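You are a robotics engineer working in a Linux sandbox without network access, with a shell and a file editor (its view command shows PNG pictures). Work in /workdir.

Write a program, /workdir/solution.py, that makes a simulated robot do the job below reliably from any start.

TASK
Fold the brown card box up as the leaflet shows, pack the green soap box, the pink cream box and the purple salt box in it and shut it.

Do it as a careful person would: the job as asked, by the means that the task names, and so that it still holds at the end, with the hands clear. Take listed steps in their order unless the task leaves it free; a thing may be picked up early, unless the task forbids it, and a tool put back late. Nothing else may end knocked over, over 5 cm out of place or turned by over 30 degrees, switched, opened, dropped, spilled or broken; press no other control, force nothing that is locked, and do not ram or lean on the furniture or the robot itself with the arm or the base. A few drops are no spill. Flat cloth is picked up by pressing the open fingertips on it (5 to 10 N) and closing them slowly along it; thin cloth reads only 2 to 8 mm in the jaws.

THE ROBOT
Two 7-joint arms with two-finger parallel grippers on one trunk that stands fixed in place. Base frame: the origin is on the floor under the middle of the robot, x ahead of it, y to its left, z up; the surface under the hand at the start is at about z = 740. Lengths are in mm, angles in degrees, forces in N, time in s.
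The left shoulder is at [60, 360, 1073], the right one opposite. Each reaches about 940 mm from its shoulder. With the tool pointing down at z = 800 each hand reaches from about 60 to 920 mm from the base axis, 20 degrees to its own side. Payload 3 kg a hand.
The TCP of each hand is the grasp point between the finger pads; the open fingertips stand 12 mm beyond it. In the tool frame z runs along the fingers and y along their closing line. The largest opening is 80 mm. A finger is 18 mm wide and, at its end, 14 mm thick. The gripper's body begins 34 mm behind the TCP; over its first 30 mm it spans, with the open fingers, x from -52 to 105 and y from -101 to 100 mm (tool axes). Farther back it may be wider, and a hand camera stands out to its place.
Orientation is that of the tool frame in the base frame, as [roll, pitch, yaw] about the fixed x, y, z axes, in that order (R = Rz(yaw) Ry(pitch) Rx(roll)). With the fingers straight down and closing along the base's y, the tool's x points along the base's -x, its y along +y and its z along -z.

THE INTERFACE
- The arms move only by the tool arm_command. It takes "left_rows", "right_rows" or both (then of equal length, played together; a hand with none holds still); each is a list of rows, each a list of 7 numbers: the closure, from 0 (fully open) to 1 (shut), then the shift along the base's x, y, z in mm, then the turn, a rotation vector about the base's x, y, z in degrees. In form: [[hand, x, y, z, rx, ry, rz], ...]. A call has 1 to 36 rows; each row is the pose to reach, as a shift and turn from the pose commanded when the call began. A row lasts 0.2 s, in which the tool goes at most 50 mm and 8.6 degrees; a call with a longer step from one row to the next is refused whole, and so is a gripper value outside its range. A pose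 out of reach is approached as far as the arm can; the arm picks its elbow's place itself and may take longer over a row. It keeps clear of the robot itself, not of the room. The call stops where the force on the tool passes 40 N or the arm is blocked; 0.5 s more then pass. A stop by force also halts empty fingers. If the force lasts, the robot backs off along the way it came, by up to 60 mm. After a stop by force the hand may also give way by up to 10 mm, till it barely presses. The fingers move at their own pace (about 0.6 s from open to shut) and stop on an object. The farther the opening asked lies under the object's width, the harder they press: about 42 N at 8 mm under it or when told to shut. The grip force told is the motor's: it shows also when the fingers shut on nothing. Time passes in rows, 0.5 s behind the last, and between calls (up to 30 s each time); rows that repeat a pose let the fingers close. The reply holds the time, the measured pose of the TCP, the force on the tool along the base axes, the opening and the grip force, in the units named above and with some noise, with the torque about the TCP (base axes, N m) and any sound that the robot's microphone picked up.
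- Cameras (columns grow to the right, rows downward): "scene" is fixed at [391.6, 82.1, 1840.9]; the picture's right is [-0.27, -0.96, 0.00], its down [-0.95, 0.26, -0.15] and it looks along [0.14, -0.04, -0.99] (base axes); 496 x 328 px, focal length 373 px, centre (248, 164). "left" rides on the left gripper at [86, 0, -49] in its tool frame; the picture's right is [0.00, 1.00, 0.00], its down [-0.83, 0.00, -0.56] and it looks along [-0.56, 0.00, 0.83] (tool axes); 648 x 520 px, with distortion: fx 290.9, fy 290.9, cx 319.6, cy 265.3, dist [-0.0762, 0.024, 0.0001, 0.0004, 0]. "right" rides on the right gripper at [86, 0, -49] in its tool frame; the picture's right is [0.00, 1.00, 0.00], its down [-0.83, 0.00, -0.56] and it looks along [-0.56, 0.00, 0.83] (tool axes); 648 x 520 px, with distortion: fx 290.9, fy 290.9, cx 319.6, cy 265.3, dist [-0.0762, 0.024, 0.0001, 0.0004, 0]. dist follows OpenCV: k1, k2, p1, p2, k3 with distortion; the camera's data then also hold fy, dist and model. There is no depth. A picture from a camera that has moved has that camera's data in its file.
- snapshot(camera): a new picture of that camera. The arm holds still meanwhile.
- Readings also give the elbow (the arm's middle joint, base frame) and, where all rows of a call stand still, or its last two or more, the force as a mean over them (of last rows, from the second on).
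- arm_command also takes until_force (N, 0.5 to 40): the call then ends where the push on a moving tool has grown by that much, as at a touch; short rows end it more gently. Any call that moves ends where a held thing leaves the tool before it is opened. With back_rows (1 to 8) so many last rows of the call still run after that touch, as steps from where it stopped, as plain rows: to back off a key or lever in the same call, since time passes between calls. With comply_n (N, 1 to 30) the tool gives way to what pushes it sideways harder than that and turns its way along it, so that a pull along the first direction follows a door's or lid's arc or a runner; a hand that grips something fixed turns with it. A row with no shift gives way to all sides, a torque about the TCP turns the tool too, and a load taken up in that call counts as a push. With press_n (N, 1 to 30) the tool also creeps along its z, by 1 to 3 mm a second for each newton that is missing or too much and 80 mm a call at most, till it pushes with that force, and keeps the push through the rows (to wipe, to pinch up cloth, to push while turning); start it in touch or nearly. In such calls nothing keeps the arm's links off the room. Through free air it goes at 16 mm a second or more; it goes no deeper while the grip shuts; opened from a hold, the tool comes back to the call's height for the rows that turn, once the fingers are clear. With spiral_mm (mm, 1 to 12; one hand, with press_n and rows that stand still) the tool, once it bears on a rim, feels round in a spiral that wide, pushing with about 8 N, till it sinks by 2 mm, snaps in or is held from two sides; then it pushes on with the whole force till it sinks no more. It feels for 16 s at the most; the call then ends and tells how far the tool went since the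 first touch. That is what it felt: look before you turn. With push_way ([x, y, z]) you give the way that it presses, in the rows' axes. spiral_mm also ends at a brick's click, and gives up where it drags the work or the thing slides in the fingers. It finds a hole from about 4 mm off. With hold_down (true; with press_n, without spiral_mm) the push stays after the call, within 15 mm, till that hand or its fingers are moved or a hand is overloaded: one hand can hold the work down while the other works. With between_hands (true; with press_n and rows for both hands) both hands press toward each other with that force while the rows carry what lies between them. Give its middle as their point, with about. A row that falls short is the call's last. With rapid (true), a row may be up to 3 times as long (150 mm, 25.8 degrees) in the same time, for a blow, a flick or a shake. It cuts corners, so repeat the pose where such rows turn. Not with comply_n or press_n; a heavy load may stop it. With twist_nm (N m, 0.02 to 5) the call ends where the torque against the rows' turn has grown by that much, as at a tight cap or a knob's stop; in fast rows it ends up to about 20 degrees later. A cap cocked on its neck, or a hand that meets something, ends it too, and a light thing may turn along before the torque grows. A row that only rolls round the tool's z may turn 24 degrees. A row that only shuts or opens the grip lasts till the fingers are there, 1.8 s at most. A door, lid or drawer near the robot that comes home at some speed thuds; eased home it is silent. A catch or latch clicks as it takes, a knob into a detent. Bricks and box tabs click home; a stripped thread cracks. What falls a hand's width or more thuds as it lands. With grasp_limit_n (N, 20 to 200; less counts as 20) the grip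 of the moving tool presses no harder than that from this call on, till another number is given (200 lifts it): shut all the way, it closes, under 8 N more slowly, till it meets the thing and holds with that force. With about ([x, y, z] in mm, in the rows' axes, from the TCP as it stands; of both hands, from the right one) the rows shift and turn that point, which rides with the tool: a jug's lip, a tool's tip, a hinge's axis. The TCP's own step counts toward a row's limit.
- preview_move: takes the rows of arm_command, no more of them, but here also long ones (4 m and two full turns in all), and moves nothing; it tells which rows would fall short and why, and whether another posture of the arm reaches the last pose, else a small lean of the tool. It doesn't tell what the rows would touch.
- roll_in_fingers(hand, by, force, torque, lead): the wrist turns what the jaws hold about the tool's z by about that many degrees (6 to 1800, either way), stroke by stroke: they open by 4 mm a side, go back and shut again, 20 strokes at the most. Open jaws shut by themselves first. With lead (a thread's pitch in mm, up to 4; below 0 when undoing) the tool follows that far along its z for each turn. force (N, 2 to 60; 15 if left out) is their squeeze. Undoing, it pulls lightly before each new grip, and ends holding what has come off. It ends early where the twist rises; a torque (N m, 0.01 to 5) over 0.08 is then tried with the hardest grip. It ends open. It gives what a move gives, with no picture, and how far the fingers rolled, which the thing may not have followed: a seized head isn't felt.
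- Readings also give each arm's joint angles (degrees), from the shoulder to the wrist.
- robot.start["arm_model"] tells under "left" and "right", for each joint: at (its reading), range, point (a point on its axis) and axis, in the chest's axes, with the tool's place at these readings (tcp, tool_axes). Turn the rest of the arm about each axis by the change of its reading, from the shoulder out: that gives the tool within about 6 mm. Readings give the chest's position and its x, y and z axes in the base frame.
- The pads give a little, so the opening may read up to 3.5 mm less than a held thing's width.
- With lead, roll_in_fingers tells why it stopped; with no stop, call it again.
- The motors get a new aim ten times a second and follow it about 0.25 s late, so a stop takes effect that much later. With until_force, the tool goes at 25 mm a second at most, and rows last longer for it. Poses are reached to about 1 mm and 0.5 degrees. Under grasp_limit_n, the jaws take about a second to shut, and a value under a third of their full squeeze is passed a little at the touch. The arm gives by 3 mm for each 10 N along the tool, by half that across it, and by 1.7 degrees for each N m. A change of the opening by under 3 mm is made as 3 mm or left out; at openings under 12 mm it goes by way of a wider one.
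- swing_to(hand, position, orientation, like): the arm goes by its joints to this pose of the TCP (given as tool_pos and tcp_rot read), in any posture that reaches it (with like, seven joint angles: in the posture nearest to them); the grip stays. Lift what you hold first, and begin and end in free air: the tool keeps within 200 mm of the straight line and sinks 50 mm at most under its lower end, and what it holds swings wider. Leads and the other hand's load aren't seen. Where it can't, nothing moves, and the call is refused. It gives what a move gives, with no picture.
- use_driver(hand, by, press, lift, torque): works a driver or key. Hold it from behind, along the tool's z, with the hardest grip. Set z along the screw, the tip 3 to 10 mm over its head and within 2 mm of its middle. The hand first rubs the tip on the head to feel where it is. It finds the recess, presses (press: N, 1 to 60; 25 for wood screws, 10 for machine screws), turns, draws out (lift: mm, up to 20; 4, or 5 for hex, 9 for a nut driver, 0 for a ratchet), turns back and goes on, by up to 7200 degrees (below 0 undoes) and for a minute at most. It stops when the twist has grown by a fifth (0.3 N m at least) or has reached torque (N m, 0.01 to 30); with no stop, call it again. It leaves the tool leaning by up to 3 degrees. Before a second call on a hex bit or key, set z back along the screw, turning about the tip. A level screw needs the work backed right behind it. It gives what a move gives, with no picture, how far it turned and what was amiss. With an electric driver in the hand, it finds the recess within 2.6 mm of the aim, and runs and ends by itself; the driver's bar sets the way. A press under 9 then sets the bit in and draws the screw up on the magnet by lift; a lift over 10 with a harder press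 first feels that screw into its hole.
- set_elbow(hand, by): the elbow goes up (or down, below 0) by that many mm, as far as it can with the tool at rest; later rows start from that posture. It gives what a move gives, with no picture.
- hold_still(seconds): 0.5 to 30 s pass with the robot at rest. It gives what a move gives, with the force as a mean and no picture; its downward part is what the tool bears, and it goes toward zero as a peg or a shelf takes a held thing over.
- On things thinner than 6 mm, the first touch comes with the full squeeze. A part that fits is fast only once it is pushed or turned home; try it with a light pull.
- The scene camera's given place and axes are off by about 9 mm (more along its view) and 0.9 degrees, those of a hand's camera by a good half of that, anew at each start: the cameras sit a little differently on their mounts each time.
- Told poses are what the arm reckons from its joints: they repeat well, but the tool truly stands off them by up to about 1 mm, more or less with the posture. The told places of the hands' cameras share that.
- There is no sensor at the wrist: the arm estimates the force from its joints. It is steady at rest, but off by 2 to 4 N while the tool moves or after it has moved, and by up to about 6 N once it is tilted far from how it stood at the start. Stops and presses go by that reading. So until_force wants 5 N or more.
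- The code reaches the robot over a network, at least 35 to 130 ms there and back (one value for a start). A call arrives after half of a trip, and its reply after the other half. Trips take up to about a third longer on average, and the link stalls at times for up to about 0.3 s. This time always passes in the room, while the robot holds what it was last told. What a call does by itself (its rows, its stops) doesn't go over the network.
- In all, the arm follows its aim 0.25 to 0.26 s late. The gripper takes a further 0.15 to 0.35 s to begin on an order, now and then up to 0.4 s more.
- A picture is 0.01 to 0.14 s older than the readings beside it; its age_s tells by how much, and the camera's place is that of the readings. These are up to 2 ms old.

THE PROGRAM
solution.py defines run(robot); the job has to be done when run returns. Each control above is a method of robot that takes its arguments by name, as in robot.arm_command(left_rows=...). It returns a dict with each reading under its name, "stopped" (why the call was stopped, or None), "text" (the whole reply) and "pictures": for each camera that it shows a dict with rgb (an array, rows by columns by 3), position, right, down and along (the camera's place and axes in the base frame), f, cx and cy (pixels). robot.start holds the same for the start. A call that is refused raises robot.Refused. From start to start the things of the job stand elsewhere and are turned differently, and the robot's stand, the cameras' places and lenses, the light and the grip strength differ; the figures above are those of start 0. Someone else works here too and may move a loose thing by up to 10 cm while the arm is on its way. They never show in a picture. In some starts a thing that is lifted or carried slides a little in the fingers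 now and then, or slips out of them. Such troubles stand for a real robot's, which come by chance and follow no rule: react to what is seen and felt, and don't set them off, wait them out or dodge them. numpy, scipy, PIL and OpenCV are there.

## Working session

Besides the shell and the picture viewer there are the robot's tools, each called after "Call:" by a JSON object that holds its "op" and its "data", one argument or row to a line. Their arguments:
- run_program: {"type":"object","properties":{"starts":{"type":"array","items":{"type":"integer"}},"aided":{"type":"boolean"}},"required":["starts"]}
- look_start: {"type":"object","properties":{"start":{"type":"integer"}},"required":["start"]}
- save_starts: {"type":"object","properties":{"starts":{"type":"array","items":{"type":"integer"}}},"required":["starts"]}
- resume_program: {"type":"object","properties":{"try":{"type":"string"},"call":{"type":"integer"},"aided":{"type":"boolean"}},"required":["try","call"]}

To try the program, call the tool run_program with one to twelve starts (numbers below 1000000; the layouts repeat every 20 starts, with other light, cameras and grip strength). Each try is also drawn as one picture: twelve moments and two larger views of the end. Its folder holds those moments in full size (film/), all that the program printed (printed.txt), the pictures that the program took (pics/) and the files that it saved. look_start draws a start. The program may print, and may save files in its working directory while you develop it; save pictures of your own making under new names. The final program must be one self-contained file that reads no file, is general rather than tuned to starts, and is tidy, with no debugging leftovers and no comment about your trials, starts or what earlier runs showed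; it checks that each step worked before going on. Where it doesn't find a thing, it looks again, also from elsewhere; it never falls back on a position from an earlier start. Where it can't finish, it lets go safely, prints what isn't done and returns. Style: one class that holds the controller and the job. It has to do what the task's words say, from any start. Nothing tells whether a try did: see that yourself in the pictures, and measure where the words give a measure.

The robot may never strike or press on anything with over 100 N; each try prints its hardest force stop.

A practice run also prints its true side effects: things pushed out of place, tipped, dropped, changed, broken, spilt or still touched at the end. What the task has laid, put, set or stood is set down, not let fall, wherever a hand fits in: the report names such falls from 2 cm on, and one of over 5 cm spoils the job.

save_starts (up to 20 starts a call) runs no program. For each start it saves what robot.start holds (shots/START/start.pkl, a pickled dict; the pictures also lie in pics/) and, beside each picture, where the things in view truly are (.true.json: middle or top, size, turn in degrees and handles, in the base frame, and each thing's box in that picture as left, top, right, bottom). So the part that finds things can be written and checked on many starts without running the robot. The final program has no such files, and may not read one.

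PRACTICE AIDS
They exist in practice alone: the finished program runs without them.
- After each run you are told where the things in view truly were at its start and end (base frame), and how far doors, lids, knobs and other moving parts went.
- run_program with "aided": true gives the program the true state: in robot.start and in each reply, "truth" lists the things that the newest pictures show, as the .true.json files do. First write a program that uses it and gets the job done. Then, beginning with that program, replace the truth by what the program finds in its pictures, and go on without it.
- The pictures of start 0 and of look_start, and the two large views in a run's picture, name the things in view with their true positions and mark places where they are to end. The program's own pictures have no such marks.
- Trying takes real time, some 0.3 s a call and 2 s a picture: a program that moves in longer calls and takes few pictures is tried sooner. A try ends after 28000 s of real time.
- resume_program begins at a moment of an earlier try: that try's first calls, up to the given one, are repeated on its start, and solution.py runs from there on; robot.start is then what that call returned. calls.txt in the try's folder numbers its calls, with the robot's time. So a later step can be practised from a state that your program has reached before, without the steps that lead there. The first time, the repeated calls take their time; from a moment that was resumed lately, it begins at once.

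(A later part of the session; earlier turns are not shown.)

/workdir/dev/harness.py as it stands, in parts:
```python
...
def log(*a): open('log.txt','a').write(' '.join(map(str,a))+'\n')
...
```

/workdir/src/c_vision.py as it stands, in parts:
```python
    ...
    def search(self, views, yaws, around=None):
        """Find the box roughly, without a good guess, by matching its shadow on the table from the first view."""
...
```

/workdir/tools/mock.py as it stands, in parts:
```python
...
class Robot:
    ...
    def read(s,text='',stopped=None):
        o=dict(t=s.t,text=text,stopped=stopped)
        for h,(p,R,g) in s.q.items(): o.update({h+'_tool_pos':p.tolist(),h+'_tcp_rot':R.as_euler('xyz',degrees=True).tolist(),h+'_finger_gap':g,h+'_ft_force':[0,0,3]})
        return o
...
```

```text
truly, at the end (base frame, mm): brown card box middle [618.0, 165.0, 741.0], turned -7.0 degrees; green soap box middle [518.0, -100.0, 751.0], turned 36.0 degrees; brown card box inside top [618.0, 167.0, 743.0], turned -7.0 degrees; pink cream box middle [660.0, -251.0, 751.0], turned 20.0 degrees; purple salt box middle [695.0, -88.0, 751.0], turned 54.0 degrees; brown card box left lid wing middle [542.0, 415.0, 742.0], turned to 0.1 degrees (shut 90.0, open 0.0); brown card box left back ear middle [517.0, 295.0, 745.0], turned to 0.1 degrees (shut 90.0, open 0.0); brown card box lid flap middle [659.0, 510.0, 741.0], turned to -0.0 degrees (shut 90.0, open 0.0); brown card box lid middle [646.0, 400.0, 742.0], turned to -0.0 degrees (shut 90.0, open 0.0); brown card box back wall middle [632.0, 285.0, 742.0], turned to 0.0 degrees (shut 90.0, open 0.0); brown card box left side middle [504.0, 178.0, 745.0], turned to 7.6 degrees (shut 90.0, open 0.0); brown card box right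 lid wing middle [750.0, 391.0, 742.0], turned to 0.1 degrees (shut 90.0, open 0.0)
truly, parts that move: brown card box left back ear turns from 90 (shut) to 0 (open) degrees: 0 at the start, 0 to 0.1 on the way, 0.1 at the end; brown card box left side turns from 90 (shut) to 0 (open) degrees: 0 at the start, 0 to 7.6 on the way, 7.6 at the end; brown card box back wall turns from 90 (shut) to 0 (open) degrees: -0 at the start, -0 to -0 on the way, 0 at the end; brown card box left lid wing turns from 90 (shut) to 0 (open) degrees: 0 at the start, 0 to 0.1 on the way, 0.1 at the end; brown card box left front ear turns from 90 (shut) to 0 (open) degrees: -0 at the start, -0 to -0 on the way, 0 at the end; brown card box lid turns from 90 (shut) to 0 (open) degrees: 0 at the start, 0 to 0 on the way, -0 at the end; brown card box inner wall turns from 90 (shut) to 0 (open) degrees: -0 at the start, -0 to -0 on the way, -0 at the end; brown card box front wall turns from 90 (shut) to 0 (open) degrees: -0 at the start, -0 to -0 on the way, 0 at the end
Trouble trying to raise the first side: a pose was out of reach.
Trouble trying to raise the first side: a pose was out of reach.
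Trouble trying to raise the first side: the crease stands at only 43 degrees.
Not done: raise the first side, bring the blank within reach, raise the second side, fold the far front ear, fold the near front ear, lift the front wall, roll the inner wall in, lock the tabs, fold the near back ear, fold the far back ear, fold the back wall, pack the green soap box, pack the pink cream box, pack the purple salt box, lay the lid out, fold the near wing, fold the far wing, fold the flap, shut the lid.

start 30: the program ran to its end; ended at 449 s after 255 calls; force stops 0; side effects: none; picture: runs/049_start30/film.png
truly, at the start (base frame, mm): brown card box middle [575.0, 57.0, 741.0], turned -34.0 degrees; green soap box middle [417.0, -193.0, 751.0], turned -126.0 degrees; brown card box inside top [576.0, 59.0, 743.0], turned -34.0 degrees; pink cream box middle [735.0, -133.0, 751.0], turned 154.0 degrees; purple salt box middle [644.0, -254.0, 751.0], turned 169.0 degrees; brown card box back wall middle [642.0, 158.0, 741.0], turned to -0.0 degrees (shut 90.0, open 0.0); brown card box lid middle [706.0, 254.0, 741.0], turned to 0.0 degrees (shut 90.0, open 0.0); brown card box right back ear middle [736.0, 91.0, 741.0], turned to 0.0 degrees (shut 90.0, open 0.0); brown card box left back ear middle [544.0, 219.0, 741.0], turned to 0.0 degrees (shut 90.0, open 0.0); brown card box right lid wing middle [795.0, 199.0, 741.0], turned to 0.0 degrees (shut 90.0, open 0.0); brown card box left lid wing middle [621.0, 315.0, 741.0], turned to 0.0 degrees (shut 90.0, open 0.0); brown card box right front ear middle [606.0, -105.0, 741.0], turned to -0.0 degrees (shut 90.0, open 0.0); brown card box right side middle [671.0, -7.0, 741.0], turned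 to -0.0 degrees (shut 90.0, open 0.0); brown card box left side middle [479.0, 121.0, 741.0], turned to -0.0 degrees (shut 90.0, open 0.0); brown card box inner wall middle [473.0, -97.0, 741.0], turned to -0.0 degrees (shut 90.0, open 0.0); brown card box lid flap middle [767.0, 346.0, 741.0], turned to 0.0 degrees (shut 90.0, open 0.0)
truly, at the end (base frame, mm): brown card box wall top middle [543.0, -235.0, 800.0], turned to 86.7 degrees (shut 90.0, open 0.0); brown card box front wall middle [543.0, -239.0, 771.0], turned to 89.5 degrees (shut 90.0, open 0.0); brown card box inner wall middle [543.0, -232.0, 771.0], turned to 92.6 degrees (shut 90.0, open 0.0); brown card box left side middle [459.0, -144.0, 771.0], turned to 89.6 degrees (shut 90.0, open 0.0); brown card box left lid wing middle [466.0, -140.0, 774.0], turned to 95.0 degrees (shut 90.0, open 0.0); brown card box lid middle [546.0, -140.0, 797.0], turned to 93.9 degrees (shut 90.0, open 0.0); brown card box right side middle [633.0, -149.0, 771.0], turned to 89.6 degrees (shut 90.0, open 0.0)
truly, parts that move: brown card box back wall turns from 90 (shut) to 0 (open) degrees: -0 at the start, -0.1 to 89.3 on the way, 88 at the end; brown card box lid turns from 90 (shut) to 0 (open) degrees: 0 at the start, -2.6 to 93.9 on the way, 93.9 at the end; brown card box right back ear turns from 90 (shut) to 0 (open) degrees: 0 at the start, -41.5 to 159.8 on the way, 89.5 at the end; brown card box left back ear turns from 90 (shut) to 0 (open) degrees: 0 at the start, -35.9 to 156.4 on the way, 89.5 at the end; brown card box right lid wing turns from 90 (shut) to 0 (open) degrees: 0 at the start, 0 to 165.4 on the way, 95.6 at the end; brown card box left lid wing turns from 90 (shut) to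 0 (open) degrees: 0 at the start, 0 to 164.1 on the way, 95 at the end; brown card box right front ear turns from 90 (shut) to 0 (open) degrees: -0 at the start, -41.5 to 150.8 on the way, 89.6 at the end; brown card box right side turns from 90 (shut) to 0 (open) degrees: -0 at the start, -0 to 150.4 on the way, 89.6 at the end
The box is folded, packed and shut.

start 31: the program ran to its end; ended at 495 s after 289 calls; force stops 0; side effects: none; picture: runs/049_start31/film.png
truly, at the start (base frame, mm): brown card box middle [508.0, 233.0, 741.0], turned 6.0 degrees; green soap box middle [409.0, -63.0, 751.0], turned -112.0 degrees; brown card box inside top [507.0, 235.0, 743.0], turned 6.0 degrees; pink cream box middle [529.0, -86.0, 751.0], turned 118.0 degrees; purple salt box middle [649.0, -87.0, 751.0], turned 112.0 degrees; leaflet middle [763.0, 292.0, 873.0], turned -82.0 degrees; brown card box right back ear middle [610.0, 363.0, 741.0], turned to 0.0 degrees (shut 90.0, open 0.0); brown card box right side middle [623.0, 246.0, 741.0], turned to -0.0 degrees (shut 90.0, open 0.0); brown card box back wall middle [495.0, 354.0, 741.0], turned to -0.0 degrees (shut 90.0, open 0.0); brown card box right front ear middle [635.0, 129.0, 741.0], turned to -0.0 degrees (shut 90.0, open 0.0); brown card box right lid wing middle [586.0, 483.0, 741.0], turned to 0.0 degrees (shut 90.0, open 0.0); brown card box lid middle [482.0, 468.0, 741.0], turned to 0.0 degrees (shut 90.0, open 0.0); brown card box front wall middle [521.0, 113.0, 741.0], turned to -0.0 degrees (shut 90.0, open 0.0); brown card box inner wall middle [527.0, 49.0, 741.0], turned to -0.0 degrees (shut 90.0, open 0.0); brown card box left back ear middle [380.0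, 338.0, 741.0], turned to 0.0 degrees (shut 90.0, open 0.0); brown card box left side middle [393.0, 221.0, 741.0], turned to 0.0 degrees (shut 90.0, open 0.0)
truly, at the end (base frame, mm): brown card box wall top middle [537.0, -293.0, 800.0], turned to 85.8 degrees (shut 90.0, open 0.0); brown card box front wall middle [538.0, -296.0, 771.0], turned to 89.5 degrees (shut 90.0, open 0.0); brown card box inner wall middle [536.0, -289.0, 771.0], turned to 93.5 degrees (shut 90.0, open 0.0); brown card box left side middle [431.0, -229.0, 771.0], turned to 89.5 degrees (shut 90.0, open 0.0); brown card box left lid wing middle [437.0, -223.0, 775.0], turned to 96.6 degrees (shut 90.0, open 0.0); leaflet middle [763.0, 292.0, 873.0], turned -82.0 degrees; brown card box lid middle [513.0, -200.0, 798.0], turned to 93.3 degrees (shut 90.0, open 0.0); panel rack middle [570.0, -855.0, 754.0], turned -90.0 degrees
truly, parts that move: brown card box right back ear turns from 90 (shut) to 0 (open) degrees: 0 at the start, -40.2 to 158.6 on the way, 89.6 at the end; brown card box right side turns from 90 (shut) to 0 (open) degrees: -0 at the start, -0 to 150.1 on the way, 89.5 at the end; brown card box back wall turns from 90 (shut) to 0 (open) degrees: -0 at the start, -0.1 to 90.2 on the way, 87.9 at the end; brown card box right front ear turns from 90 (shut) to 0 (open) degrees: -0 at the start, -40.2 to 150.7 on the way, 89.6 at the end; brown card box right lid wing turns from 90 (shut) to 0 (open) degrees: 0 at the start, 0 to 167.5 on the way, 97 at the end; brown card box lid turns from 90 (shut) to 0 (open) degrees: 0 at the start, -2.6 to 93.3 on the way, 93.3 at the end; brown card box front wall turns from 90 (shut) to 0 (open) degrees: -0 at the start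, -0 to 90.9 on the way, 89.5 at the end; brown card box inner wall turns from 90 (shut) to 0 (open) degrees: -0 at the start, -1.6 to 107 on the way, 93.5 at the end
Trouble trying to lift the front wall: the crease stands at only 7 degrees.
Trouble trying to lay the lid out: the box is not seen where it was.
The box is folded, packed and shut.

start 33: the program ran to its end; ended at 60 s after 54 calls; force stops 0; side effects: none; picture: runs/049_start33/film.png
truly, at the start (base frame, mm): brown card box middle [590.0, 206.0, 741.0], turned -12.0 degrees; green soap box middle [599.0, -218.0, 751.0], turned 44.0 degrees; brown card box inside top [590.0, 208.0, 743.0], turned -12.0 degrees; pink cream box middle [712.0, -271.0, 751.0], turned -9.0 degrees; purple salt box middle [811.0, -100.0, 751.0], turned 46.0 degrees; brown card box left side middle [477.0, 231.0, 741.0], turned to -0.0 degrees (shut 90.0, open 0.0); brown card box left back ear middle [502.0, 346.0, 741.0], turned to 0.0 degrees (shut 90.0, open 0.0); brown card box left front ear middle [453.0, 115.0, 741.0], turned to -0.0 degrees (shut 90.0, open 0.0); brown card box back wall middle [615.0, 325.0, 741.0], turned to -0.0 degrees (shut 90.0, open 0.0); brown card box front wall middle [565.0, 88.0, 741.0], turned to -0.0 degrees (shut 90.0, open 0.0); brown card box wall top middle [558.0, 57.0, 741.0], turned to -0.0 degrees (shut 90.0, open 0.0); brown card box inner wall middle [552.0, 25.0, 741.0], turned to -0.0 degrees (shut 90.0, open 0.0); brown card box right side middle [703.0, 182.0, 741.0], turned to -0.0 degrees (shut 90.0, open 0.0); brown card box left lid wing middle [537.0, 463.0, 741.0], turned to 0.0 degrees (shut 90.0, open 0.0); brown card box right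 back ear middle [728.0, 297.0, 741.0], turned to 0.0 degrees (shut 90.0, open 0.0); brown card box right front ear middle [679.0, 67.0, 741.0], turned to -0.0 degrees (shut 90.0, open 0.0)
truly, at the end (base frame, mm): brown card box middle [592.0, 206.0, 742.0], turned -12.0 degrees; green soap box middle [599.0, -218.0, 751.0], turned 44.0 degrees; brown card box inside top [592.0, 208.0, 743.0], turned -12.0 degrees; pink cream box middle [712.0, -271.0, 751.0], turned -9.0 degrees; purple salt box middle [811.0, -100.0, 751.0], turned 46.0 degrees; brown card box left lid wing middle [539.0, 463.0, 742.0], turned to 0.0 degrees (shut 90.0, open 0.0); brown card box left back ear middle [503.0, 345.0, 742.0], turned to 0.0 degrees (shut 90.0, open 0.0); brown card box lid middle [641.0, 437.0, 741.0], turned to 0.0 degrees (shut 90.0, open 0.0); brown card box lid flap middle [664.0, 546.0, 741.0], turned to -0.0 degrees (shut 90.0, open 0.0); brown card box back wall middle [617.0, 324.0, 742.0], turned to -0.0 degrees (shut 90.0, open 0.0); brown card box left side middle [478.0, 230.0, 742.0], turned to 0.0 degrees (shut 90.0, open 0.0); brown card box right lid wing middle [744.0, 419.0, 742.0], turned to 0.0 degrees (shut 90.0, open 0.0)
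truly, parts that move: brown card box left side turns from 90 (shut) to 0 (open) degrees: -0 at the start, -0 to -0 on the way, 0 at the end; brown card box left back ear turns from 90 (shut) to 0 (open) degrees: 0 at the start, 0 to 0 on the way, 0 at the end; brown card box left front ear turns from 90 (shut) to 0 (open) degrees: -0 at the start, -0 to -0 on the way, -0 at the end; brown card box back wall turns from 90 (shut) to 0 (open) degrees: -0 at the start, -0 to -0 on the way, -0 at the end; brown card box front wall turns from 90 (shut) to 0 (open) degrees: -0 at the start, -0 to -0 on the way, 0 at the end; brown card box wall top turns from 90 (shut) to 0 (open) degrees: -0 at the start, -0 to -0 on the way, -0 at the end; brown card box inner wall turns from 90 (shut) to 0 (open) degrees: -0 at the start, -0 to -0 on the way, -0 at the end; brown card box right side turns from 90 (shut) to 0 (open) degrees: -0 at the start, -0 to -0 on the way, 0 at the end
Trouble trying to raise the first side: a pose was out of reach.
Trouble trying to raise the first side: a pose was out of reach.
Trouble trying to raise the first side: a pose was out of reach.
Not done: raise the first side, bring the blank within reach, raise the second side, fold the far front ear, fold the near front ear, lift the front wall, roll the inner wall in, lock the tabs, fold the near back ear, fold the far back ear, fold the back wall, pack the green soap box, pack the pink cream box, pack the purple salt box, lay the lid out, fold the near wing, fold the far wing, fold the flap, shut the lid.

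start 37: the program ran to its end; ended at 326 s after 206 calls; force stops 0; side effects: none; picture: runs/049_start37/film.png
truly, at the start (base frame, mm): brown card box middle [439.0, 46.0, 741.0], turned 21.0 degrees; green soap box middle [494.0, -261.0, 751.0], turned 26.0 degrees; brown card box inside top [439.0, 47.0, 743.0], turned 21.0 degrees; pink cream box middle [412.0, -391.0, 751.0], turned -136.0 degrees; purple salt box middle [605.0, -242.0, 751.0], turned -135.0 degrees; brown card box right side middle [547.0, 87.0, 741.0], turned to -0.0 degrees (shut 90.0, open 0.0); brown card box back wall middle [396.0, 158.0, 741.0], turned to -0.0 degrees (shut 90.0, open 0.0); brown card box right back ear middle [505.0, 197.0, 741.0], turned to 0.0 degrees (shut 90.0, open 0.0); brown card box front wall middle [483.0, -67.0, 741.0], turned to -0.0 degrees (shut 90.0, open 0.0); brown card box right front ear middle [589.0, -23.0, 741.0], turned to -0.0 degrees (shut 90.0, open 0.0); brown card box left side middle [331.0, 4.0, 741.0], turned to 0.0 degrees (shut 90.0, open 0.0); brown card box wall top middle [494.0, -97.0, 741.0], turned to -0.0 degrees (shut 90.0, open 0.0); brown card box left back ear middle [289.0, 114.0, 741.0], turned to 0.0 degrees (shut 90.0, open 0.0); brown card box inner wall middle [506.0, -127.0, 741.0], turned to -0.0 degrees (shut 90.0, open 0.0); brown card box left front ear middle [374.0, -106.0, 741.0], turned to -0.0 degrees (shut 90.0, open 0.0); brown card box lid middle [354.0, 266.0, 741.0], turned to -0.0 degrees (shut 90.0, open 0.0)
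truly, at the end (base frame, mm): brown card box middle [486.0, 123.0, 741.0], turned -19.0 degrees; green soap box middle [465.0, 162.0, 754.0], turned 71.0 degrees; brown card box inside top [486.0, 125.0, 743.0], turned -19.0 degrees; pink cream box middle [482.0, 84.0, 754.0], turned 161.0 degrees; purple salt box middle [531.0, 140.0, 754.0], turned 161.0 degrees; brown card box left lid wing middle [460.0, 367.0, 813.0], turned to 0.3 degrees (shut 90.0, open 0.0); brown card box lid flap middle [590.0, 422.0, 863.0], turned to 0.0 degrees (shut 90.0, open 0.0); brown card box lid middle [558.0, 329.0, 811.0], turned to -1.5 degrees (shut 90.0, open 0.0); brown card box left back ear middle [461.0, 226.0, 771.0], turned to 88.0 degrees (shut 90.0, open 0.0); brown card box back wall middle [524.0, 234.0, 756.0], turned to 29.7 degrees (shut 90.0, open 0.0); brown card box right lid wing middle [658.0, 298.0, 813.0], turned to 0.2 degrees (shut 90.0, open 0.0); brown card box left side middle [404.0, 152.0, 771.0], turned to 90.0 degrees (shut 90.0, open 0.0); brown card box right back ear middle [569.0, 189.0, 771.0], turned to 87.2 degrees (shut 90.0, open 0.0); brown card box right side middle [568.0, 94.0, 771.0], turned to 89.4 degrees (shut 90.0, open 0.0)
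truly, parts that move: brown card box right side turns from 90 (shut) to 0 (open) degrees: -0 at the start, -0 to 152 on the way, 89.4 at the end; brown card box back wall turns from 90 (shut) to 0 (open) degrees: -0 at the start, -0.2 to 88.3 on the way, 29.7 at the end; brown card box right back ear turns from 90 (shut) to 0 (open) degrees: 0 at the start, -47.5 to 156.9 on the way, 87.2 at the end; brown card box front wall turns from 90 (shut) to 0 (open) degrees: -0 at the start, -0 to 90.7 on the way, 89.5 at the end; brown card box right front ear turns from 90 (shut) to 0 (open) degrees: -0 at the start, -47.5 to 150.8 on the way, 89.6 at the end; brown card box left side turns from 90 (shut) to 0 (open) degrees: 0 at the start, 0 to 155.8 on the way, 90 at the end; brown card box wall top turns from 90 (shut) to 0 (open) degrees: -0 at the start, -0.1 to 96 on the way, 88 at the end; brown card box left back ear turns from 90 (shut) to 0 (open) degrees: 0 at the start, -61.3 to 157.2 on the way, 88 at the end
Trouble trying to lay the lid out: the box is not seen where it was.
Trouble trying to lay the lid out: the box is not seen where it was.
Trouble trying to lay the lid out: the box is not seen where it was.
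Not done: lay the lid out, fold the near wing, fold the far wing, fold the flap, shut the lid.

start 39: the program ran to its end; ended at 434 s after 267 calls; force stops 0; side effects: none; picture: runs/049_start39/film.png
truly, at the start (base frame, mm): brown card box middle [452.0, 136.0, 741.0], turned -2.0 degrees; green soap box middle [511.0, -344.0, 751.0], turned 150.0 degrees; brown card box inside top [453.0, 138.0, 743.0], turned -2.0 degrees; pink cream box middle [416.0, -308.0, 751.0], turned 109.0 degrees; purple salt box middle [530.0, -171.0, 751.0], turned -20.0 degrees; leaflet middle [791.0, 249.0, 873.0], turned -110.0 degrees; brown card box right side middle [568.0, 131.0, 741.0], turned to -0.0 degrees (shut 90.0, open 0.0); brown card box right back ear middle [573.0, 249.0, 741.0], turned to 0.0 degrees (shut 90.0, open 0.0); brown card box right front ear middle [563.0, 14.0, 741.0], turned to -0.0 degrees (shut 90.0, open 0.0); brown card box back wall middle [458.0, 257.0, 741.0], turned to -0.0 degrees (shut 90.0, open 0.0); brown card box front wall middle [447.0, 15.0, 741.0], turned to -0.0 degrees (shut 90.0, open 0.0); brown card box right lid wing middle [567.0, 371.0, 741.0], turned to 0.0 degrees (shut 90.0, open 0.0); brown card box wall top middle [446.0, -17.0, 741.0], turned to -0.0 degrees (shut 90.0, open 0.0); brown card box inner wall middle [445.0, -49.0, 741.0], turned to -0.0 degrees (shut 90.0, open 0.0); brown card box lid middle [462.0, 372.0, 741.0], turned to 0.0 degrees (shut 90.0, open 0.0); brown card box left side middle [337.0, 141.0, 741.0], turned to -0.0 degrees (shut 90.0, open 0.0)
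truly, at the end (base frame, mm): brown card box middle [438.0, -259.0, 741.0], turned -7.0 degrees; green soap box middle [411.0, -224.0, 754.0], turned 82.0 degrees; brown card box inside top [438.0, -258.0, 743.0], turned -7.0 degrees; pink cream box middle [443.0, -300.0, 754.0], turned -7.0 degrees; purple salt box middle [478.0, -234.0, 754.0], turned -6.0 degrees; brown card box wall top middle [426.0, -347.0, 800.0], turned to 87.5 degrees (shut 90.0, open 0.0); brown card box front wall middle [426.0, -350.0, 771.0], turned to 89.5 degrees (shut 90.0, open 0.0); brown card box inner wall middle [427.0, -343.0, 771.0], turned to 91.8 degrees (shut 90.0, open 0.0); brown card box right front ear middle [483.0, -354.0, 771.0], turned to 89.6 degrees (shut 90.0, open 0.0); brown card box lid flap middle [482.0, 85.0, 742.0], turned to 0.2 degrees (shut 90.0, open 0.0); brown card box right side middle [524.0, -271.0, 771.0], turned to 89.2 degrees (shut 90.0, open 0.0); brown card box left side middle [352.0, -248.0, 771.0], turned to 89.9 degrees (shut 90.0, open 0.0); small drawer middle [403.0, -950.0, 759.0], turned -90.0 degrees; leaflet middle [791.0, 249.0, 873.0], turned -110.0 degrees; stepped wall panel middle [571.0, -942.0, 789.0], turned -90.0 degrees; brown card box left lid wing middle [390.0, -11.0, 764.0], turned to 96.8 degrees (shut 90.0, open 0.0)
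truly, parts that move: brown card box right side turns from 90 (shut) to 0 (open) degrees: -0 at the start, -0 to 151.8 on the way, 89.2 at the end; brown card box right back ear turns from 90 (shut) to 0 (open) degrees: 0 at the start, -46.8 to 157.9 on the way, 87.6 at the end; brown card box right front ear turns from 90 (shut) to 0 (open) degrees: -0 at the start, -46.9 to 151 on the way, 89.6 at the end; brown card box back wall turns from 90 (shut) to 0 (open) degrees: -0 at the start, -0.2 to 88.2 on the way, 0.1 at the end; brown card box front wall turns from 90 (shut) to 0 (open) degrees: -0 at the start, -0 to 90.6 on the way, 89.5 at the end; brown card box right lid wing turns from 90 (shut) to 0 (open) degrees: 0 at the start, 0 to 0.2 on the way, 0.2 at the end; brown card box wall top turns from 90 (shut) to 0 (open) degrees: -0 at the start, -0 to 96.2 on the way, 87.5 at the end; brown card box inner wall turns from 90 (shut) to 0 (open) degrees: -0 at the start, -1.6 to 109.7 on the way, 91.8 at the end
Trouble trying to lift the front wall: the crease stands at only 5 degrees.
Trouble trying to fold the near wing: a pose was out of reach.
Trouble trying to fold the near wing: a pose was out of reach.
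Trouble trying to fold the near wing: a move was cut short (stopped in row 17 (left hand): the arm was blocked (hand on something outside); the commanded pose is now the measured one).
Not done: fold the near wing, fold the far wing, fold the flap, shut the lid.
```

```bash
cd /workdir; python tools/sumlog.py 049 all | cut -c1-250
```

```text
21 raise first side | TROUBLE the crease stands at only 7 degrees
21 pack pink cream box | 175 [306] put_in:947 R -23.0,-246.3,79.6 F-1,1,-2 g18.5 pink@483,-148,751,82,0 stopped in row 4 (right hand): the held thing left the tool; the commanded pose is now the measured one
21 END sN=90 sF=90 feN=90 feF=90 beN=90 beF=90 front=90 top=86 inner=94 back=88 lid=94 wN=93 wF=95 flap=86
22 END sN=90 sF=90 feN=90 feF=90 beN=90 beF=90 front=90 top=87 inner=92 back=88 lid=93 wN=92 wF=96 flap=87
23 END sN=90 sF=90 feN=90 feF=90 beN=90 beF=90 front=90 top=87 inner=93 back=88 lid=94 wN=96 wF=96 flap=86
24 raise first side | TROUBLE the crease stands at only -1 degrees
24 raise first side | TROUBLE the crease stands at only 0 degrees
24 raise first side | TROUBLE the crease stands at only -0 degrees
24 END sN=0 sF=0 feN=0 feF=0 beN=0 beF=0 front=0 top=-0 inner=-0 back=0 lid=-0 wN=0 wF=0 flap=-0
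25 END sN=90 sF=90 feN=90 feF=90 beN=90 beF=90 front=90 top=87 inner=92 back=88 lid=94 wN=93 wF=96 flap=86
26 fold far wing | TROUBLE the crease stands at only -1 degrees
26 END sN=90 sF=90 feN=90 feF=90 beN=90 beF=90 front=90 top=85 inner=94 back=88 lid=94 wN=92 wF=96 flap=86
27 raise first side | 18 [19] peel:697 L 0.6,84.6,4.1 F-6,-0,20 g80.2 R -158.9,-75.6,88.6 F1,-2,0 g0.0 right hand out of reach, approached as far as the arm can: row 5 (row 5: the arm would meet the other arm; short by 7.0 mm and 0.0 degrees)
27 raise first side | TROUBLE a pose was out of reach
27 raise first side | 19 [20] lift_off:595 L 0.6,84.6,4.1 F-6,0,20 g80.2 R -158.6,-75.9,92.8 F1,-3,-0 g0.0 right hand out of reach, approached as far as the arm can: row 1 (row 1: the arm would meet the other arm; short by 4.0 mm and 0.0 degrees)
27 raise first side | 31 [32] peel:697 L -0.6,84.2,4.0 F-5,1,18 g79.8 R -158.4,-76.2,88.0 F1,-1,-0 g0.0 right hand out of reach, approached as far as the arm can: row 5 (row 5: the arm would meet the other arm; short by 7.0 mm and 0.0 degrees)
27 raise first side | TROUBLE a pose was out of reach
27 raise first side | 32 [32] lift_off:595 L -0.6,84.3,4.0 F-6,1,19 g79.8 R -158.9,-76.2,92.5 F0,-0,-1 g0.0 right hand out of reach, approached as far as the arm can: row 1 (row 1: the arm would meet the other arm; short by 4.0 mm and 0.0 degrees)
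27 raise first side | TROUBLE the crease stands at only 43 degrees
27 END sN=8 sF=0 feN=0 feF=0 beN=0 beF=0 front=0 top=0 inner=-0 back=0 lid=-0 wN=0 wF=0 flap=-0
30 END sN=90 sF=90 feN=90 feF=90 beN=90 beF=90 front=90 top=87 inner=93 back=88 lid=94 wN=95 wF=96 flap=86
31 lift front wall | TROUBLE the crease stands at only 7 degrees
31 lay lid out | TROUBLE the box is not seen where it was
31 END sN=90 sF=90 feN=90 feF=90 beN=90 beF=90 front=90 top=86 inner=94 back=88 lid=93 wN=97 wF=97 flap=86
33 raise first side | 18 [21] peel:697 L -0.6,85.1,4.3 F-4,-3,19 g79.9 R -138.8,-89.8,98.0 F0,0,-1 g0.0 right hand out of reach, approached as far as the arm can: row 5 (row 5: the arm would meet the other arm; short by 33.0 mm and 0.0 degrees)
33 raise first side | TROUBLE a pose was out of reach
33 raise first side | 32 [35] peel:697 L -0.6,85.0,4.2 F-4,-1,18 g79.9 R -139.0,-89.8,98.0 F-1,-1,-3 g0.0 right hand out of reach, approached as far as the arm can: row 5 (row 5: the arm would meet the other arm; short by 34.0 mm and 0.0 degrees)
33 raise first side | TROUBLE a pose was out of reach
33 raise first side | 46 [50] peel:697 L -0.2,85.0,4.3 F-6,-3,18 g79.9 R -140.7,-88.5,97.4 F-2,0,-3 g0.0 right hand out of reach, approached as far as the arm can: row 5 (row 5: the arm would meet the other arm; short by 31.0 mm and 0.0 degrees)
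33 raise first side | TROUBLE a pose was out of reach
33 END sN=0 sF=0 feN=-0 feF=-0 beN=0 beF=0 front=0 top=-0 inner=-0 back=-0 lid=0 wN=0 wF=0 flap=-0
37 lay lid out | TROUBLE the box is not seen where it was
37 lay lid out | TROUBLE the box is not seen where it was
37 lay lid out | TROUBLE the box is not seen where it was
37 END sN=90 sF=89 feN=90 feF=90 beN=88 beF=87 front=90 top=88 inner=91 back=30 lid=-2 wN=0 wF=0 flap=0
39 lift front wall | TROUBLE the crease stands at only 5 degrees
39 fold near wing | 228 [382] inspect:615 L -116.7,289.2,86.8 F-2,1,3 g79.6 R 2.5,162.5,4.0 F4,-2,18 g75.7 left hand out of reach, approached as far as the arm can: row 1 (row 1: the arm would meet the other arm; short by 32.0 mm and 3.0 degrees)
39 fold near wing | TROUBLE a pose was out of reach
39 fold near wing | 229 [383] lift_off:595 L -116.7,289.1,86.9 F-2,1,3 g79.6 R 2.5,162.5,4.0 F4,-1,18 g75.7 left hand out of reach, approached as far as the arm can: row 1 (row 1: the arm would meet the other arm; short by 8.0 mm and 0.0 degrees)
39 fold near wing | 239 [396] inspect:615 L -117.7,288.6,88.1 F-2,-1,2 g79.6 R 0.6,163.4,3.7 F-2,-2,16 g76.1 left hand out of reach, approached as far as the arm can: row 1 (row 1: the arm would meet the other arm; short by 34.0 mm and 4.0 degrees)
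39 fold near wing | TROUBLE a pose was out of reach
39 fold near wing | 240 [396] lift_off:595 L -117.7,288.6,88.0 F-2,-1,2 g79.6 R 0.6,163.4,3.7 F-2,-3,16 g76.1 left hand out of reach, approached as far as the arm can: row 1 (row 1: the arm would meet the other arm; short by 8.0 mm and 0.0 degrees)
39 fold near wing | TROUBLE a move was cut short (stopped in row 17 (left hand): the arm was blocked (hand on something outside); the commanded pose is now the measured one)
39 fold near wing | 261 [426] lift_off:596 L -61.7,288.1,107.3 F-2,0,2 g0.0 wN=97 left hand out of reach, approached as far as the arm can: row 3 (row 3: the arm would meet the other arm; short by 21.0 mm and 0.0 degrees)
39 END sN=90 sF=89 feN=90 feF=90 beN=88 beF=88 front=90 top=88 inner=92 back=0 lid=-0 wN=97 wF=0 flap=0
raise first side       mean [-0.2  0.7 -0.1] max -1.4(24) 2.0(37) -0.3(21) sN 0..90 e-1..35 feN -31..0 e-15..1 sF 86..87 e1..2 feF -17..-16 e-1..-1
bring blank within rea mean [-0.1  1.1  0. ] max -1.6(26) 4.2(37) -0.4(22) sN 86..90 e0..1 sF 86..87 e1..2
raise second side      mean [0.1 0.8 0. ] max -1.6(26) 1.7(37) -0.3(21) sF 86..87 e2..3 feF -21..-15 e-1..0 sN 86..90 e1..1 feN -30..-16 e1..1
fold far front ear     mean [0.  0.8 0. ] max 1.2(39) 1.6(37) 0.3(26) feF 83..85 e-13..-7 sF 86..88 e0..2
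fold near front ear    mean [0.1 0.8 0. ] max 0.9(21) 1.5(31) 0.2(26) feN 83..85 e-14..-4 sN 86..89 e0..2
lift front wall        mean [-0.   0.4 -0.1] max -1.1(37) 1.2(26) -0.7(31) front 4..19 e1..3 sN 88..89 e0..0 sF 87..88 e1..1
fold near back ear     mean [ 0.9 -0.1  0.2] max 1.7(22) -1.3(22) 0.7(37) beN -31..90 e-10..3
fold far back ear      mean [ 0.9 -0.2  0.2] max 1.7(22) -1.9(22) 0.7(37) beF -21..92 e-7..1
fold back wall         mean [ 0.3 -0.6  0.2] max -2.3(37) -2.2(22) 0.6(26) back 30..30 e-2..-1
pack green soap box    mean [ 0.8 -0.5  0.1] max 1.5(21) -1.9(22) 0.4(26)
pack pink cream box    mean [ 0.9 -0.5  0.1] max 1.5(22) -2.2(22) 0.5(37)
pack purple salt box   mean [ 1.1 -0.6  0.2] max 1.7(22) -2.2(22) 0.5(37)
lay lid out            mean [ 0.1 -0.2 -0. ] max 1.7(23) 1.9(26) -0.3(21) back 30..30 e-2..60
fold near wing         mean [ 0.1  0.2 -0. ] max 1.0(23) 1.7(26) 0.3(26) wN 92..97 e1..2 back 0..0 e0..0
fold far wing          mean [0.1 0.5 0.1] max 1.3(23) 1.6(26) 0.2(23) wF 0..97 e-1..1 back 0..0 e0..0
fold flap              mean [ 0.2  0.2 -0.1] max 0.9(23) 1.9(30) -0.4(30) flap 55..57 e-1..1
shut lid               mean [-0.  -0.5 -0.1] max -1.8(30) -2.6(25) -0.5(23) back 0..88 e-3..12 lid 60..94 e-6..10
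```

```bash
cd /workdir; sed -n '/raise the first/,$p' runs/049_start24/log.txt | head -24 | cut -c1-260; echo; sed -n '/raise the first/,$p' runs/049_start33/log.txt | sed -n '6,14p' | cut -c1-360
```

```text
--- raise the first side (call 9)
10 [14] hover:606 L 0.0,85.6,130.1 F0,0,2 g80.0 R -30.0,-164.8,149.9 F2,-0,-2 g80.0 
11 [14] locate:446 snap left
12 [14] locate:446 snap right
   LOCATE moved 0.3 513.5,197.7,-2.3 err -1.0,1.0,-0.1 0.2s
13 [16] bear_down:626 L 0.1,85.7,9.7 F0,-1,2 g80.0 
14 [17] bear_down:627 L -0.2,85.6,4.0 F-0,-0,2 g80.0 TOUCH
15 [18] bear_down:629 L -0.0,85.6,3.5 F-8,1,23 g80.0 
16 [19] inspect:615 L 0.1,85.5,3.5 F-8,1,23 g80.0 R -30.2,-164.8,150.2 F0,0,-2 g80.0 
17 [19] locate:446 snap right
   LOCATE moved 1.1 514.4,197.0,-2.3 err -0.7,0.6,-0.0 0.1s
18 [22] peel:697 L -0.9,86.1,3.5 F-8,1,22 g80.0 R -161.5,-71.8,21.0 F-1,0,-2 g0.0 
19 [23] peel:700 L -0.9,86.1,3.5 F-8,0,23 g80.0 R -161.6,-72.1,6.5 F0,1,-1 g0.0 
20 [25] peel:701 R -161.7,-72.0,0.8 F1,1,-1 g0.0 TOUCH
21 [27] peel:709 L -0.8,86.0,3.5 F-3,0,20 g80.0 R -161.8,-72.1,0.9 F1,1,-1 g0.0 
22 [29] peel:714 L 0.1,85.9,3.6 F0,1,18 g80.0 R -130.0,-72.0,43.0 F0,1,-3 g0.0 brown@518,196,741,-2,0 
23 [33] fold_up:732 L -1.0,86.1,3.6 F0,-0,18 g80.0 R -56.1,-72.5,18.6 F1,1,1 g0.0 
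24 [39] fold_up:734 L -1.0,86.1,3.6 F0,-0,18 g80.0 
25 [41] fold_up:735 L -1.0,86.1,3.6 F-1,0,20 g80.0 R -130.9,-72.7,83.9 F2,1,-0 g0.0 
26 [42] inspect:615 L -1.0,86.1,3.6 F-0,0,18 g80.0 R -30.3,-165.4,149.6 F0,-1,0 g79.4 
27 [42] locate:446 snap right
   LOCATE moved 1.1 517.3,196.5,-1.7 err -0.5,0.0,0.1 sN -1/0 feN 0/0 0.2s
   TROUBLE the crease stands at only -1 degrees
28 [44] lift_off:595 L -1.6,86.3,3.6 F0,-0,18 g80.0 R -32.1,-164.4,173.7 F1,-1,-1 g79.4 

13 [16] bear_down:626 L -0.1,85.8,9.2 F0,-0,0 g79.9 
14 [17] bear_down:627 L 0.5,85.0,4.7 F2,-1,2 g79.9 TOUCH
15 [18] bear_down:629 L 0.8,85.1,4.3 F-4,-3,19 g79.9 
16 [19] inspect:615 L 0.8,85.1,4.3 F-4,-2,20 g79.9 R -30.3,-165.2,150.6 F1,1,-2 g79.9 
17 [19] locate:446 snap right
   LOCATE moved 1.4 591.1,206.7,-12.1 err -0.0,0.5,-0.2 0.1s
18 [21] peel:697 L -0.6,85.1,4.3 F-4,-3,19 g79.9 R -138.8,-89.8,98.0 F0,0,-1 g0.0 right hand out of reach, approached as far as the arm can: row 5 (row 5: the arm would meet the other arm; short by 33.0 mm and 0.0 degrees)
   TROUBLE a pose was out of reach
19 [22] lift_off:595 L -0.6,85.1,4.3 F-4,-2,19 g79.9 R -139.2,-90.7,123.2 F-1,-2,-4 g0.0 
```

```bash
cd /workdir/tools; cat > peels.py <<'EOF'
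import sys,glob,re
R=[]
for pat in sys.argv[1:]:
  for f in sorted(glob.glob(f'/workdir/runs/{pat}*/log.txt')):
    n=f.split('/')[-2].split('start')[1]; L=open(f).read().split('\n'); st=''; err=''
    for i,l in enumerate(L):
        if l.startswith('---'): st=l[4:].split(' (')[0].split()[-2:]; st=' '.join(st)
        if 'LOCATE' in l and 'err' in l: err=re.search(r'err (\S+)',l)[1]
        if ' peel:' in l and ' peel:' not in L[i+1] and ' peel:' in L[i-2]:
            a,b=L[i-1],l; g=lambda s,h:re.search(h+r' (\S+) F(\S+)',s)
            W,H=('L','R') if 'wing' in st or 'flap' in st else ('R','L')
            t=g(L[i-2],W); 
            mv=next((re.search(r'moved (\S+)',x) for x in L[i:i+8] if 'LOCATE' in x),None)
            R.append((st,f"{n:3s} {st:12s} err {err:14s} touch {t[1].split(',')[2]:4s} lvl {g(a,W)[1]:18s} hold {g(a,H) and g(a,H)[2]:10s}->{g(b,H) and g(b,H)[2]!s:9s} {' '.join(re.findall(r'(?:s[NF]|w[NF]|front|flap)=[-0-9]+',b))} mv {mv and mv[1]}"))
for s,l in sorted(R,key=lambda x:x[0]): print(l)
EOF
python peels.py 048 049 | grep -v flap
```

```text
0   far wing     err 0.8,-0.1,0.2   touch 3.6  lvl 149.5,288.0,3.9    hold -7,-4,18  ->-4,-1,18  wF=48 mv 0.9
8   far wing     err -1.4,1.5,-0.2  touch 4.1  lvl 149.5,288.5,4.4    hold -6,-2,19  ->-5,-0,18  wF=48 mv 1.3
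9   far wing     err 0.3,1.0,0.0    touch 3.8  lvl 149.5,288.3,4.1    hold -6,-2,18  ->-6,-1,18  wF=16 mv 1.5
21  far wing     err 0.7,0.1,-0.1   touch 4.2  lvl 149.4,288.8,4.5    hold -6,-2,18  ->-5,1,17   wF=18 mv 1.4
22  far wing     err -0.2,-0.8,-0.0 touch 3.5  lvl 150.3,287.7,3.9    hold -6,-5,19  ->-6,-1,18  wF=50 mv 1.5
23  far wing     err 1.0,0.5,-0.1   touch 3.9  lvl 150.5,287.9,4.1    hold -7,-3,18  ->-6,1,17   wF=15 mv 3.1
25  far wing     err -0.6,-0.6,-0.0 touch 4.1  lvl 149.6,287.6,4.4    hold -6,-5,19  ->-5,-1,18  wF=16 mv 2.5
26  far wing     err 0.0,1.7,0.3    touch 3.8  lvl 151.1,288.7,4.1    hold -5,-2,18  ->-5,-2,18   mv 0.4
26  far wing     err 0.2,1.4,0.2    touch 3.9  lvl 149.8,287.7,4.1    hold -6,-6,18  ->-6,-2,18  wF=48 mv 1.8
30  far wing     err -0.2,1.6,-0.3  touch 3.8  lvl 150.6,287.9,4.6    hold -6,-2,20  ->-6,-1,19  wF=46 mv 1.5
31  far wing     err -0.9,0.3,-0.1  touch 3.9  lvl 150.3,287.8,4.3    hold -9,-4,21  ->-9,-2,21  wF=49 mv 1.9
0   first side   err 1.7,-0.3,0.1   touch 0.7  lvl -162.3,-71.7,0.8   hold -2,5,18   ->1,4,16    sN=48 mv 5.1
19  first side   err -0.2,0.5,-0.3  touch 0.5  lvl -162.1,-72.0,0.6   hold -2,3,21   ->3,2,19    sN=48 mv 0.8
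8   first side   err 0.0,1.8,-0.5   touch -2.6 lvl -161.5,-71.6,-2.7  hold -5,2,22   ->3,1,18    sN=47 mv 4.3
9   first side   err 0.6,0.9,-0.1   touch 0.7  lvl 162.6,-72.1,1.3    hold -4,-3,22  ->-4,-1,23  sF=48 mv 0.5
21  first side   err 0.6,1.1,-0.1   touch 0.4  lvl -161.8,-71.9,0.7   hold -1,2,17   ->2,0,16    sN=6 mv 7.7
21  first side   err 0.3,0.8,-0.2   touch 0.4  lvl -162.6,-71.9,0.5   hold -2,3,19   ->2,0,17    sN=55 mv 5.1
22  first side   err 0.2,0.5,0.1    touch 0.4  lvl -162.3,-72.3,0.3   hold -2,3,20   ->5,1,17    sN=46 mv 2.2
23  first side   err 0.1,0.7,-0.1   touch 0.2  lvl -162.4,-72.3,0.3   hold 1,5,18    ->4,3,16    sN=11 mv 6.3
24  first side   err -0.7,0.6,-0.0  touch 0.8  lvl -161.8,-72.1,0.9   hold -3,0,20   ->0,1,18     mv 1.1
24  first side   err -0.8,0.4,0.1   touch 0.5  lvl -162.3,-72.3,0.5   hold -2,-1,20  ->2,-1,18    mv 2.1
24  first side   err -1.4,0.4,0.0   touch 0.8  lvl -162.6,-72.3,0.8   hold -3,0,22   ->-1,0,21    mv 1.6
25  first side   err 0.3,0.9,-0.1   touch 1.1  lvl 161.6,-72.4,1.3    hold -7,1,18   ->-8,1,19   sF=50 mv 1.4
26  first side   err -0.6,1.3,0.1   touch 0.5  lvl -162.6,-72.3,0.5   hold -1,3,19   ->4,1,17    sN=46 mv 2.4
27  first side   err -0.5,0.5,-0.3  touch 0.2  lvl -162.3,-72.2,0.4   hold -4,2,20   ->3,1,17    sN=6 mv 7.5
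30  first side   err 0.2,0.7,-0.1   touch 0.5  lvl 161.4,-72.2,0.8    hold -6,-0,20  ->-6,1,20   sF=50 mv 1.3
31  first side   err -0.2,1.7,0.1   touch 0.5  lvl -162.4,-72.0,0.5   hold 0,1,20    ->4,1,18    sN=11 mv 2.9
37  first side   err -0.6,1.9,0.1   touch 0.8  lvl -161.7,-72.1,0.8   hold 2,10,24   ->4,9,23    sN=50 mv 2.1
39  first side   err 0.5,0.7,-0.1   touch 0.6  lvl -162.1,-72.1,0.8   hold -2,2,23   ->2,2,21    sN=48 mv 1.4
0   front wall   err 2.1,0.8,0.0    touch 1.2  lvl 0.4,-231.2,1.3     hold -6,1,21   ->-2,2,21   front=11 mv 3.7
19  front wall   err 0.1,0.7,-0.2   touch 1.0  lvl 0.7,-231.0,1.2     hold -3,4,21   ->-2,5,20   front=3 mv 0.5
19  front wall   err -0.3,0.8,-0.2  touch 1.0  lvl -0.6,-230.2,0.9    hold -4,5,23   ->-4,5,23   front=51 sF=86 sN=86 mv 1.4
8   front wall   err -0.3,1.5,-0.3  touch 0.8  lvl -0.3,-230.1,0.9    hold -3,3,22   ->-4,5,23   front=44 mv 1.5
9   front wall   err 1.1,0.9,-0.1   touch 0.8  lvl -0.4,-230.8,0.9    hold -2,4,23   ->-1,4,23   front=44 sF=87 sN=88 mv 1.1
21  front wall   err 0.9,0.8,-0.0   touch 0.7  lvl 0.1,-230.4,0.7     hold -5,1,21   ->-3,3,22   front=44 mv 0.4
22  front wall   err 0.6,0.3,-0.0   touch 0.6  lvl -0.2,-230.7,0.6    hold -3,4,20   ->-2,4,19   front=12 sN=88 mv 0.7
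23  front wall   err 0.5,0.6,0.1    touch 0.8  lvl -0.4,-230.4,0.8    hold -4,4,23   ->-3,4,23   front=44 mv 0.6
25  front wall   err -0.3,0.4,0.1   touch 1.2  lvl 0.4,-230.3,1.4     hold -2,5,22   ->-1,5,21   front=45 sN=88 mv 0.7
26  front wall   err -0.9,1.2,0.2   touch 0.2  lvl 0.4,-230.3,0.5     hold -4,2,20   ->-4,5,20   front=45 mv 0.4
30  front wall   err -0.1,0.9,-0.2  touch 0.4  lvl 0.2,-230.5,0.5     hold -2,4,20   ->-2,4,19   front=44 mv 1.0
31  front wall   err 0.1,1.5,0.1    touch 0.8  lvl -0.6,-231.0,0.8    hold -5,3,24   ->-5,3,24   front=6 mv 1.4
31  front wall   err 0.1,0.9,0.1    touch 0.6  lvl -0.4,-230.2,0.5    hold -3,4,24   ->-2,4,24   front=51 sF=86 sN=86 mv 1.9
37  front wall   err -0.1,0.9,0.1   touch 0.7  lvl 0.7,-230.0,0.7     hold -5,9,22   ->-5,9,23   front=11 mv 0.6
39  front wall   err 0.6,0.7,-0.2   touch 0.9  lvl 0.6,-230.8,0.9     hold -6,5,24   ->-5,5,24   front=4 mv 0.7
39  front wall   err 1.1,-0.2,-0.1  touch 1.0  lvl -0.7,-230.7,1.1    hold -6,2,21   ->-3,2,21   front=50 sF=86 sN=88 mv 1.3
0   near wing    err 0.6,0.1,0.2    touch 3.6  lvl -149.5,287.5,3.7   hold -5,-6,19  ->6,-4,14   wN=34 mv 21.5
8   near wing    err -1.0,1.4,-0.2  touch 4.0  lvl -149.6,287.6,4.3   hold -3,-3,19  ->8,-0,16   wN=37 mv 6.6
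9   near wing    err 0.5,0.8,0.1    touch 3.8  lvl -150.8,287.8,3.9   hold -4,-3,19  ->7,-2,16   wN=36 mv 9.4
21  near wing    err 0.6,0.0,-0.3   touch 3.9  lvl -149.3,287.5,3.9   hold -3,-2,17  ->9,-0,13   wN=32 mv 18.2
22  near wing    err 0.0,-0.7,0.1   touch 3.6  lvl -150.5,288.1,3.7   hold -2,-3,17  ->7,-2,15   wN=34 mv 17.2
23  near wing    err 1.7,0.8,0.1    touch 3.8  lvl -149.7,288.0,4.0   hold -4,-4,19  ->8,-2,14   wN=38 mv 9.4
25  near wing    err -0.5,-0.5,-0.1 touch 4.0  lvl -150.5,288.2,4.0   hold -4,-3,19  ->6,-1,16   wN=31 mv 16.0
26  near wing    err -0.1,1.9,0.1   touch 3.9  lvl -150.3,288.0,3.9   hold -5,-5,17  ->5,-5,16   wN=33 mv 18.3
30  near wing    err 0.4,1.2,-0.1   touch 3.8  lvl -149.9,288.8,4.0   hold -5,-0,18  ->6,-1,17   wN=34 mv 11.4
31  near wing    err -0.9,0.5,-0.0  touch 4.0  lvl -149.8,288.3,3.9   hold -5,-2,21  ->4,-1,20   wN=14 mv 5.2
39  near wing    err 0.1,-0.0,0.0   touch 4.0  lvl -150.6,288.5,4.0   hold -4,-4,21  ->5,-2,18   wN=15 mv None
39  near wing    err -0.5,-0.2,-0.0 touch 8.0  lvl -154.8,287.9,8.3   hold -3,-4,24  ->-3,-4,24   mv None
0   second side  err 0.1,0.6,-0.1   touch 1.0  lvl 162.9,-73.4,1.3    hold -6,-2,21  ->-9,-1,24  sF=50 mv 0.8
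19  second side  err 0.0,0.8,-0.1   touch 0.4  lvl 161.4,-71.8,0.5    hold -7,1,23   ->-7,-0,22  sF=50 mv 0.8
8   second side  err -0.3,1.8,-0.3  touch 0.8  lvl 161.8,-72.6,1.0    hold -7,1,22   ->-6,-1,22  sF=50 mv 1.6
9   second side  err 1.2,1.2,0.1    touch 1.0  lvl -161.7,-72.9,1.0   hold -1,3,23   ->4,2,19    sN=48 mv 1.8
21  second side  err 0.8,0.5,-0.2   touch 0.3  lvl 161.3,-72.7,0.7    hold -9,-4,24  ->-8,-2,23  sF=50 mv 0.7
22  second side  err 0.0,0.4,0.1    touch 0.5  lvl 161.9,-72.8,0.7    hold -5,3,22   ->-6,0,22   sF=50 mv 1.1
23  second side  err 0.2,0.6,0.0    touch 0.1  lvl 162.3,-72.1,0.4    hold -6,0,24   ->-6,0,24   sF=50 mv 1.0
25  second side  err 0.1,0.8,-0.1   touch -2.7 lvl -162.6,-71.8,-2.6  hold -5,2,23   ->3,2,20    sN=47 mv 1.5
26  second side  err -0.5,1.0,0.2   touch 0.3  lvl 162.8,-73.9,0.6    hold -8,1,23   ->-8,1,22   sF=52 mv 1.4
30  second side  err 0.1,0.9,-0.2   touch 0.6  lvl -162.1,-73.0,0.5   hold -2,1,20   ->3,1,17    sN=9 mv 6.1
31  second side  err -0.3,1.3,0.1   touch 0.6  lvl 162.1,-71.9,0.7    hold -8,-0,24  ->-7,-0,24  sF=50 mv 0.8
37  second side  err -0.9,2.0,0.2   touch 0.7  lvl 161.5,-72.2,0.8    hold -9,5,24   ->-9,3,23   sF=50 mv 1.0
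39  second side  err 0.9,0.9,0.1    touch 1.0  lvl 161.6,-72.2,1.1    hold -8,2,22   ->-8,1,22   sF=50 mv 0.9
```

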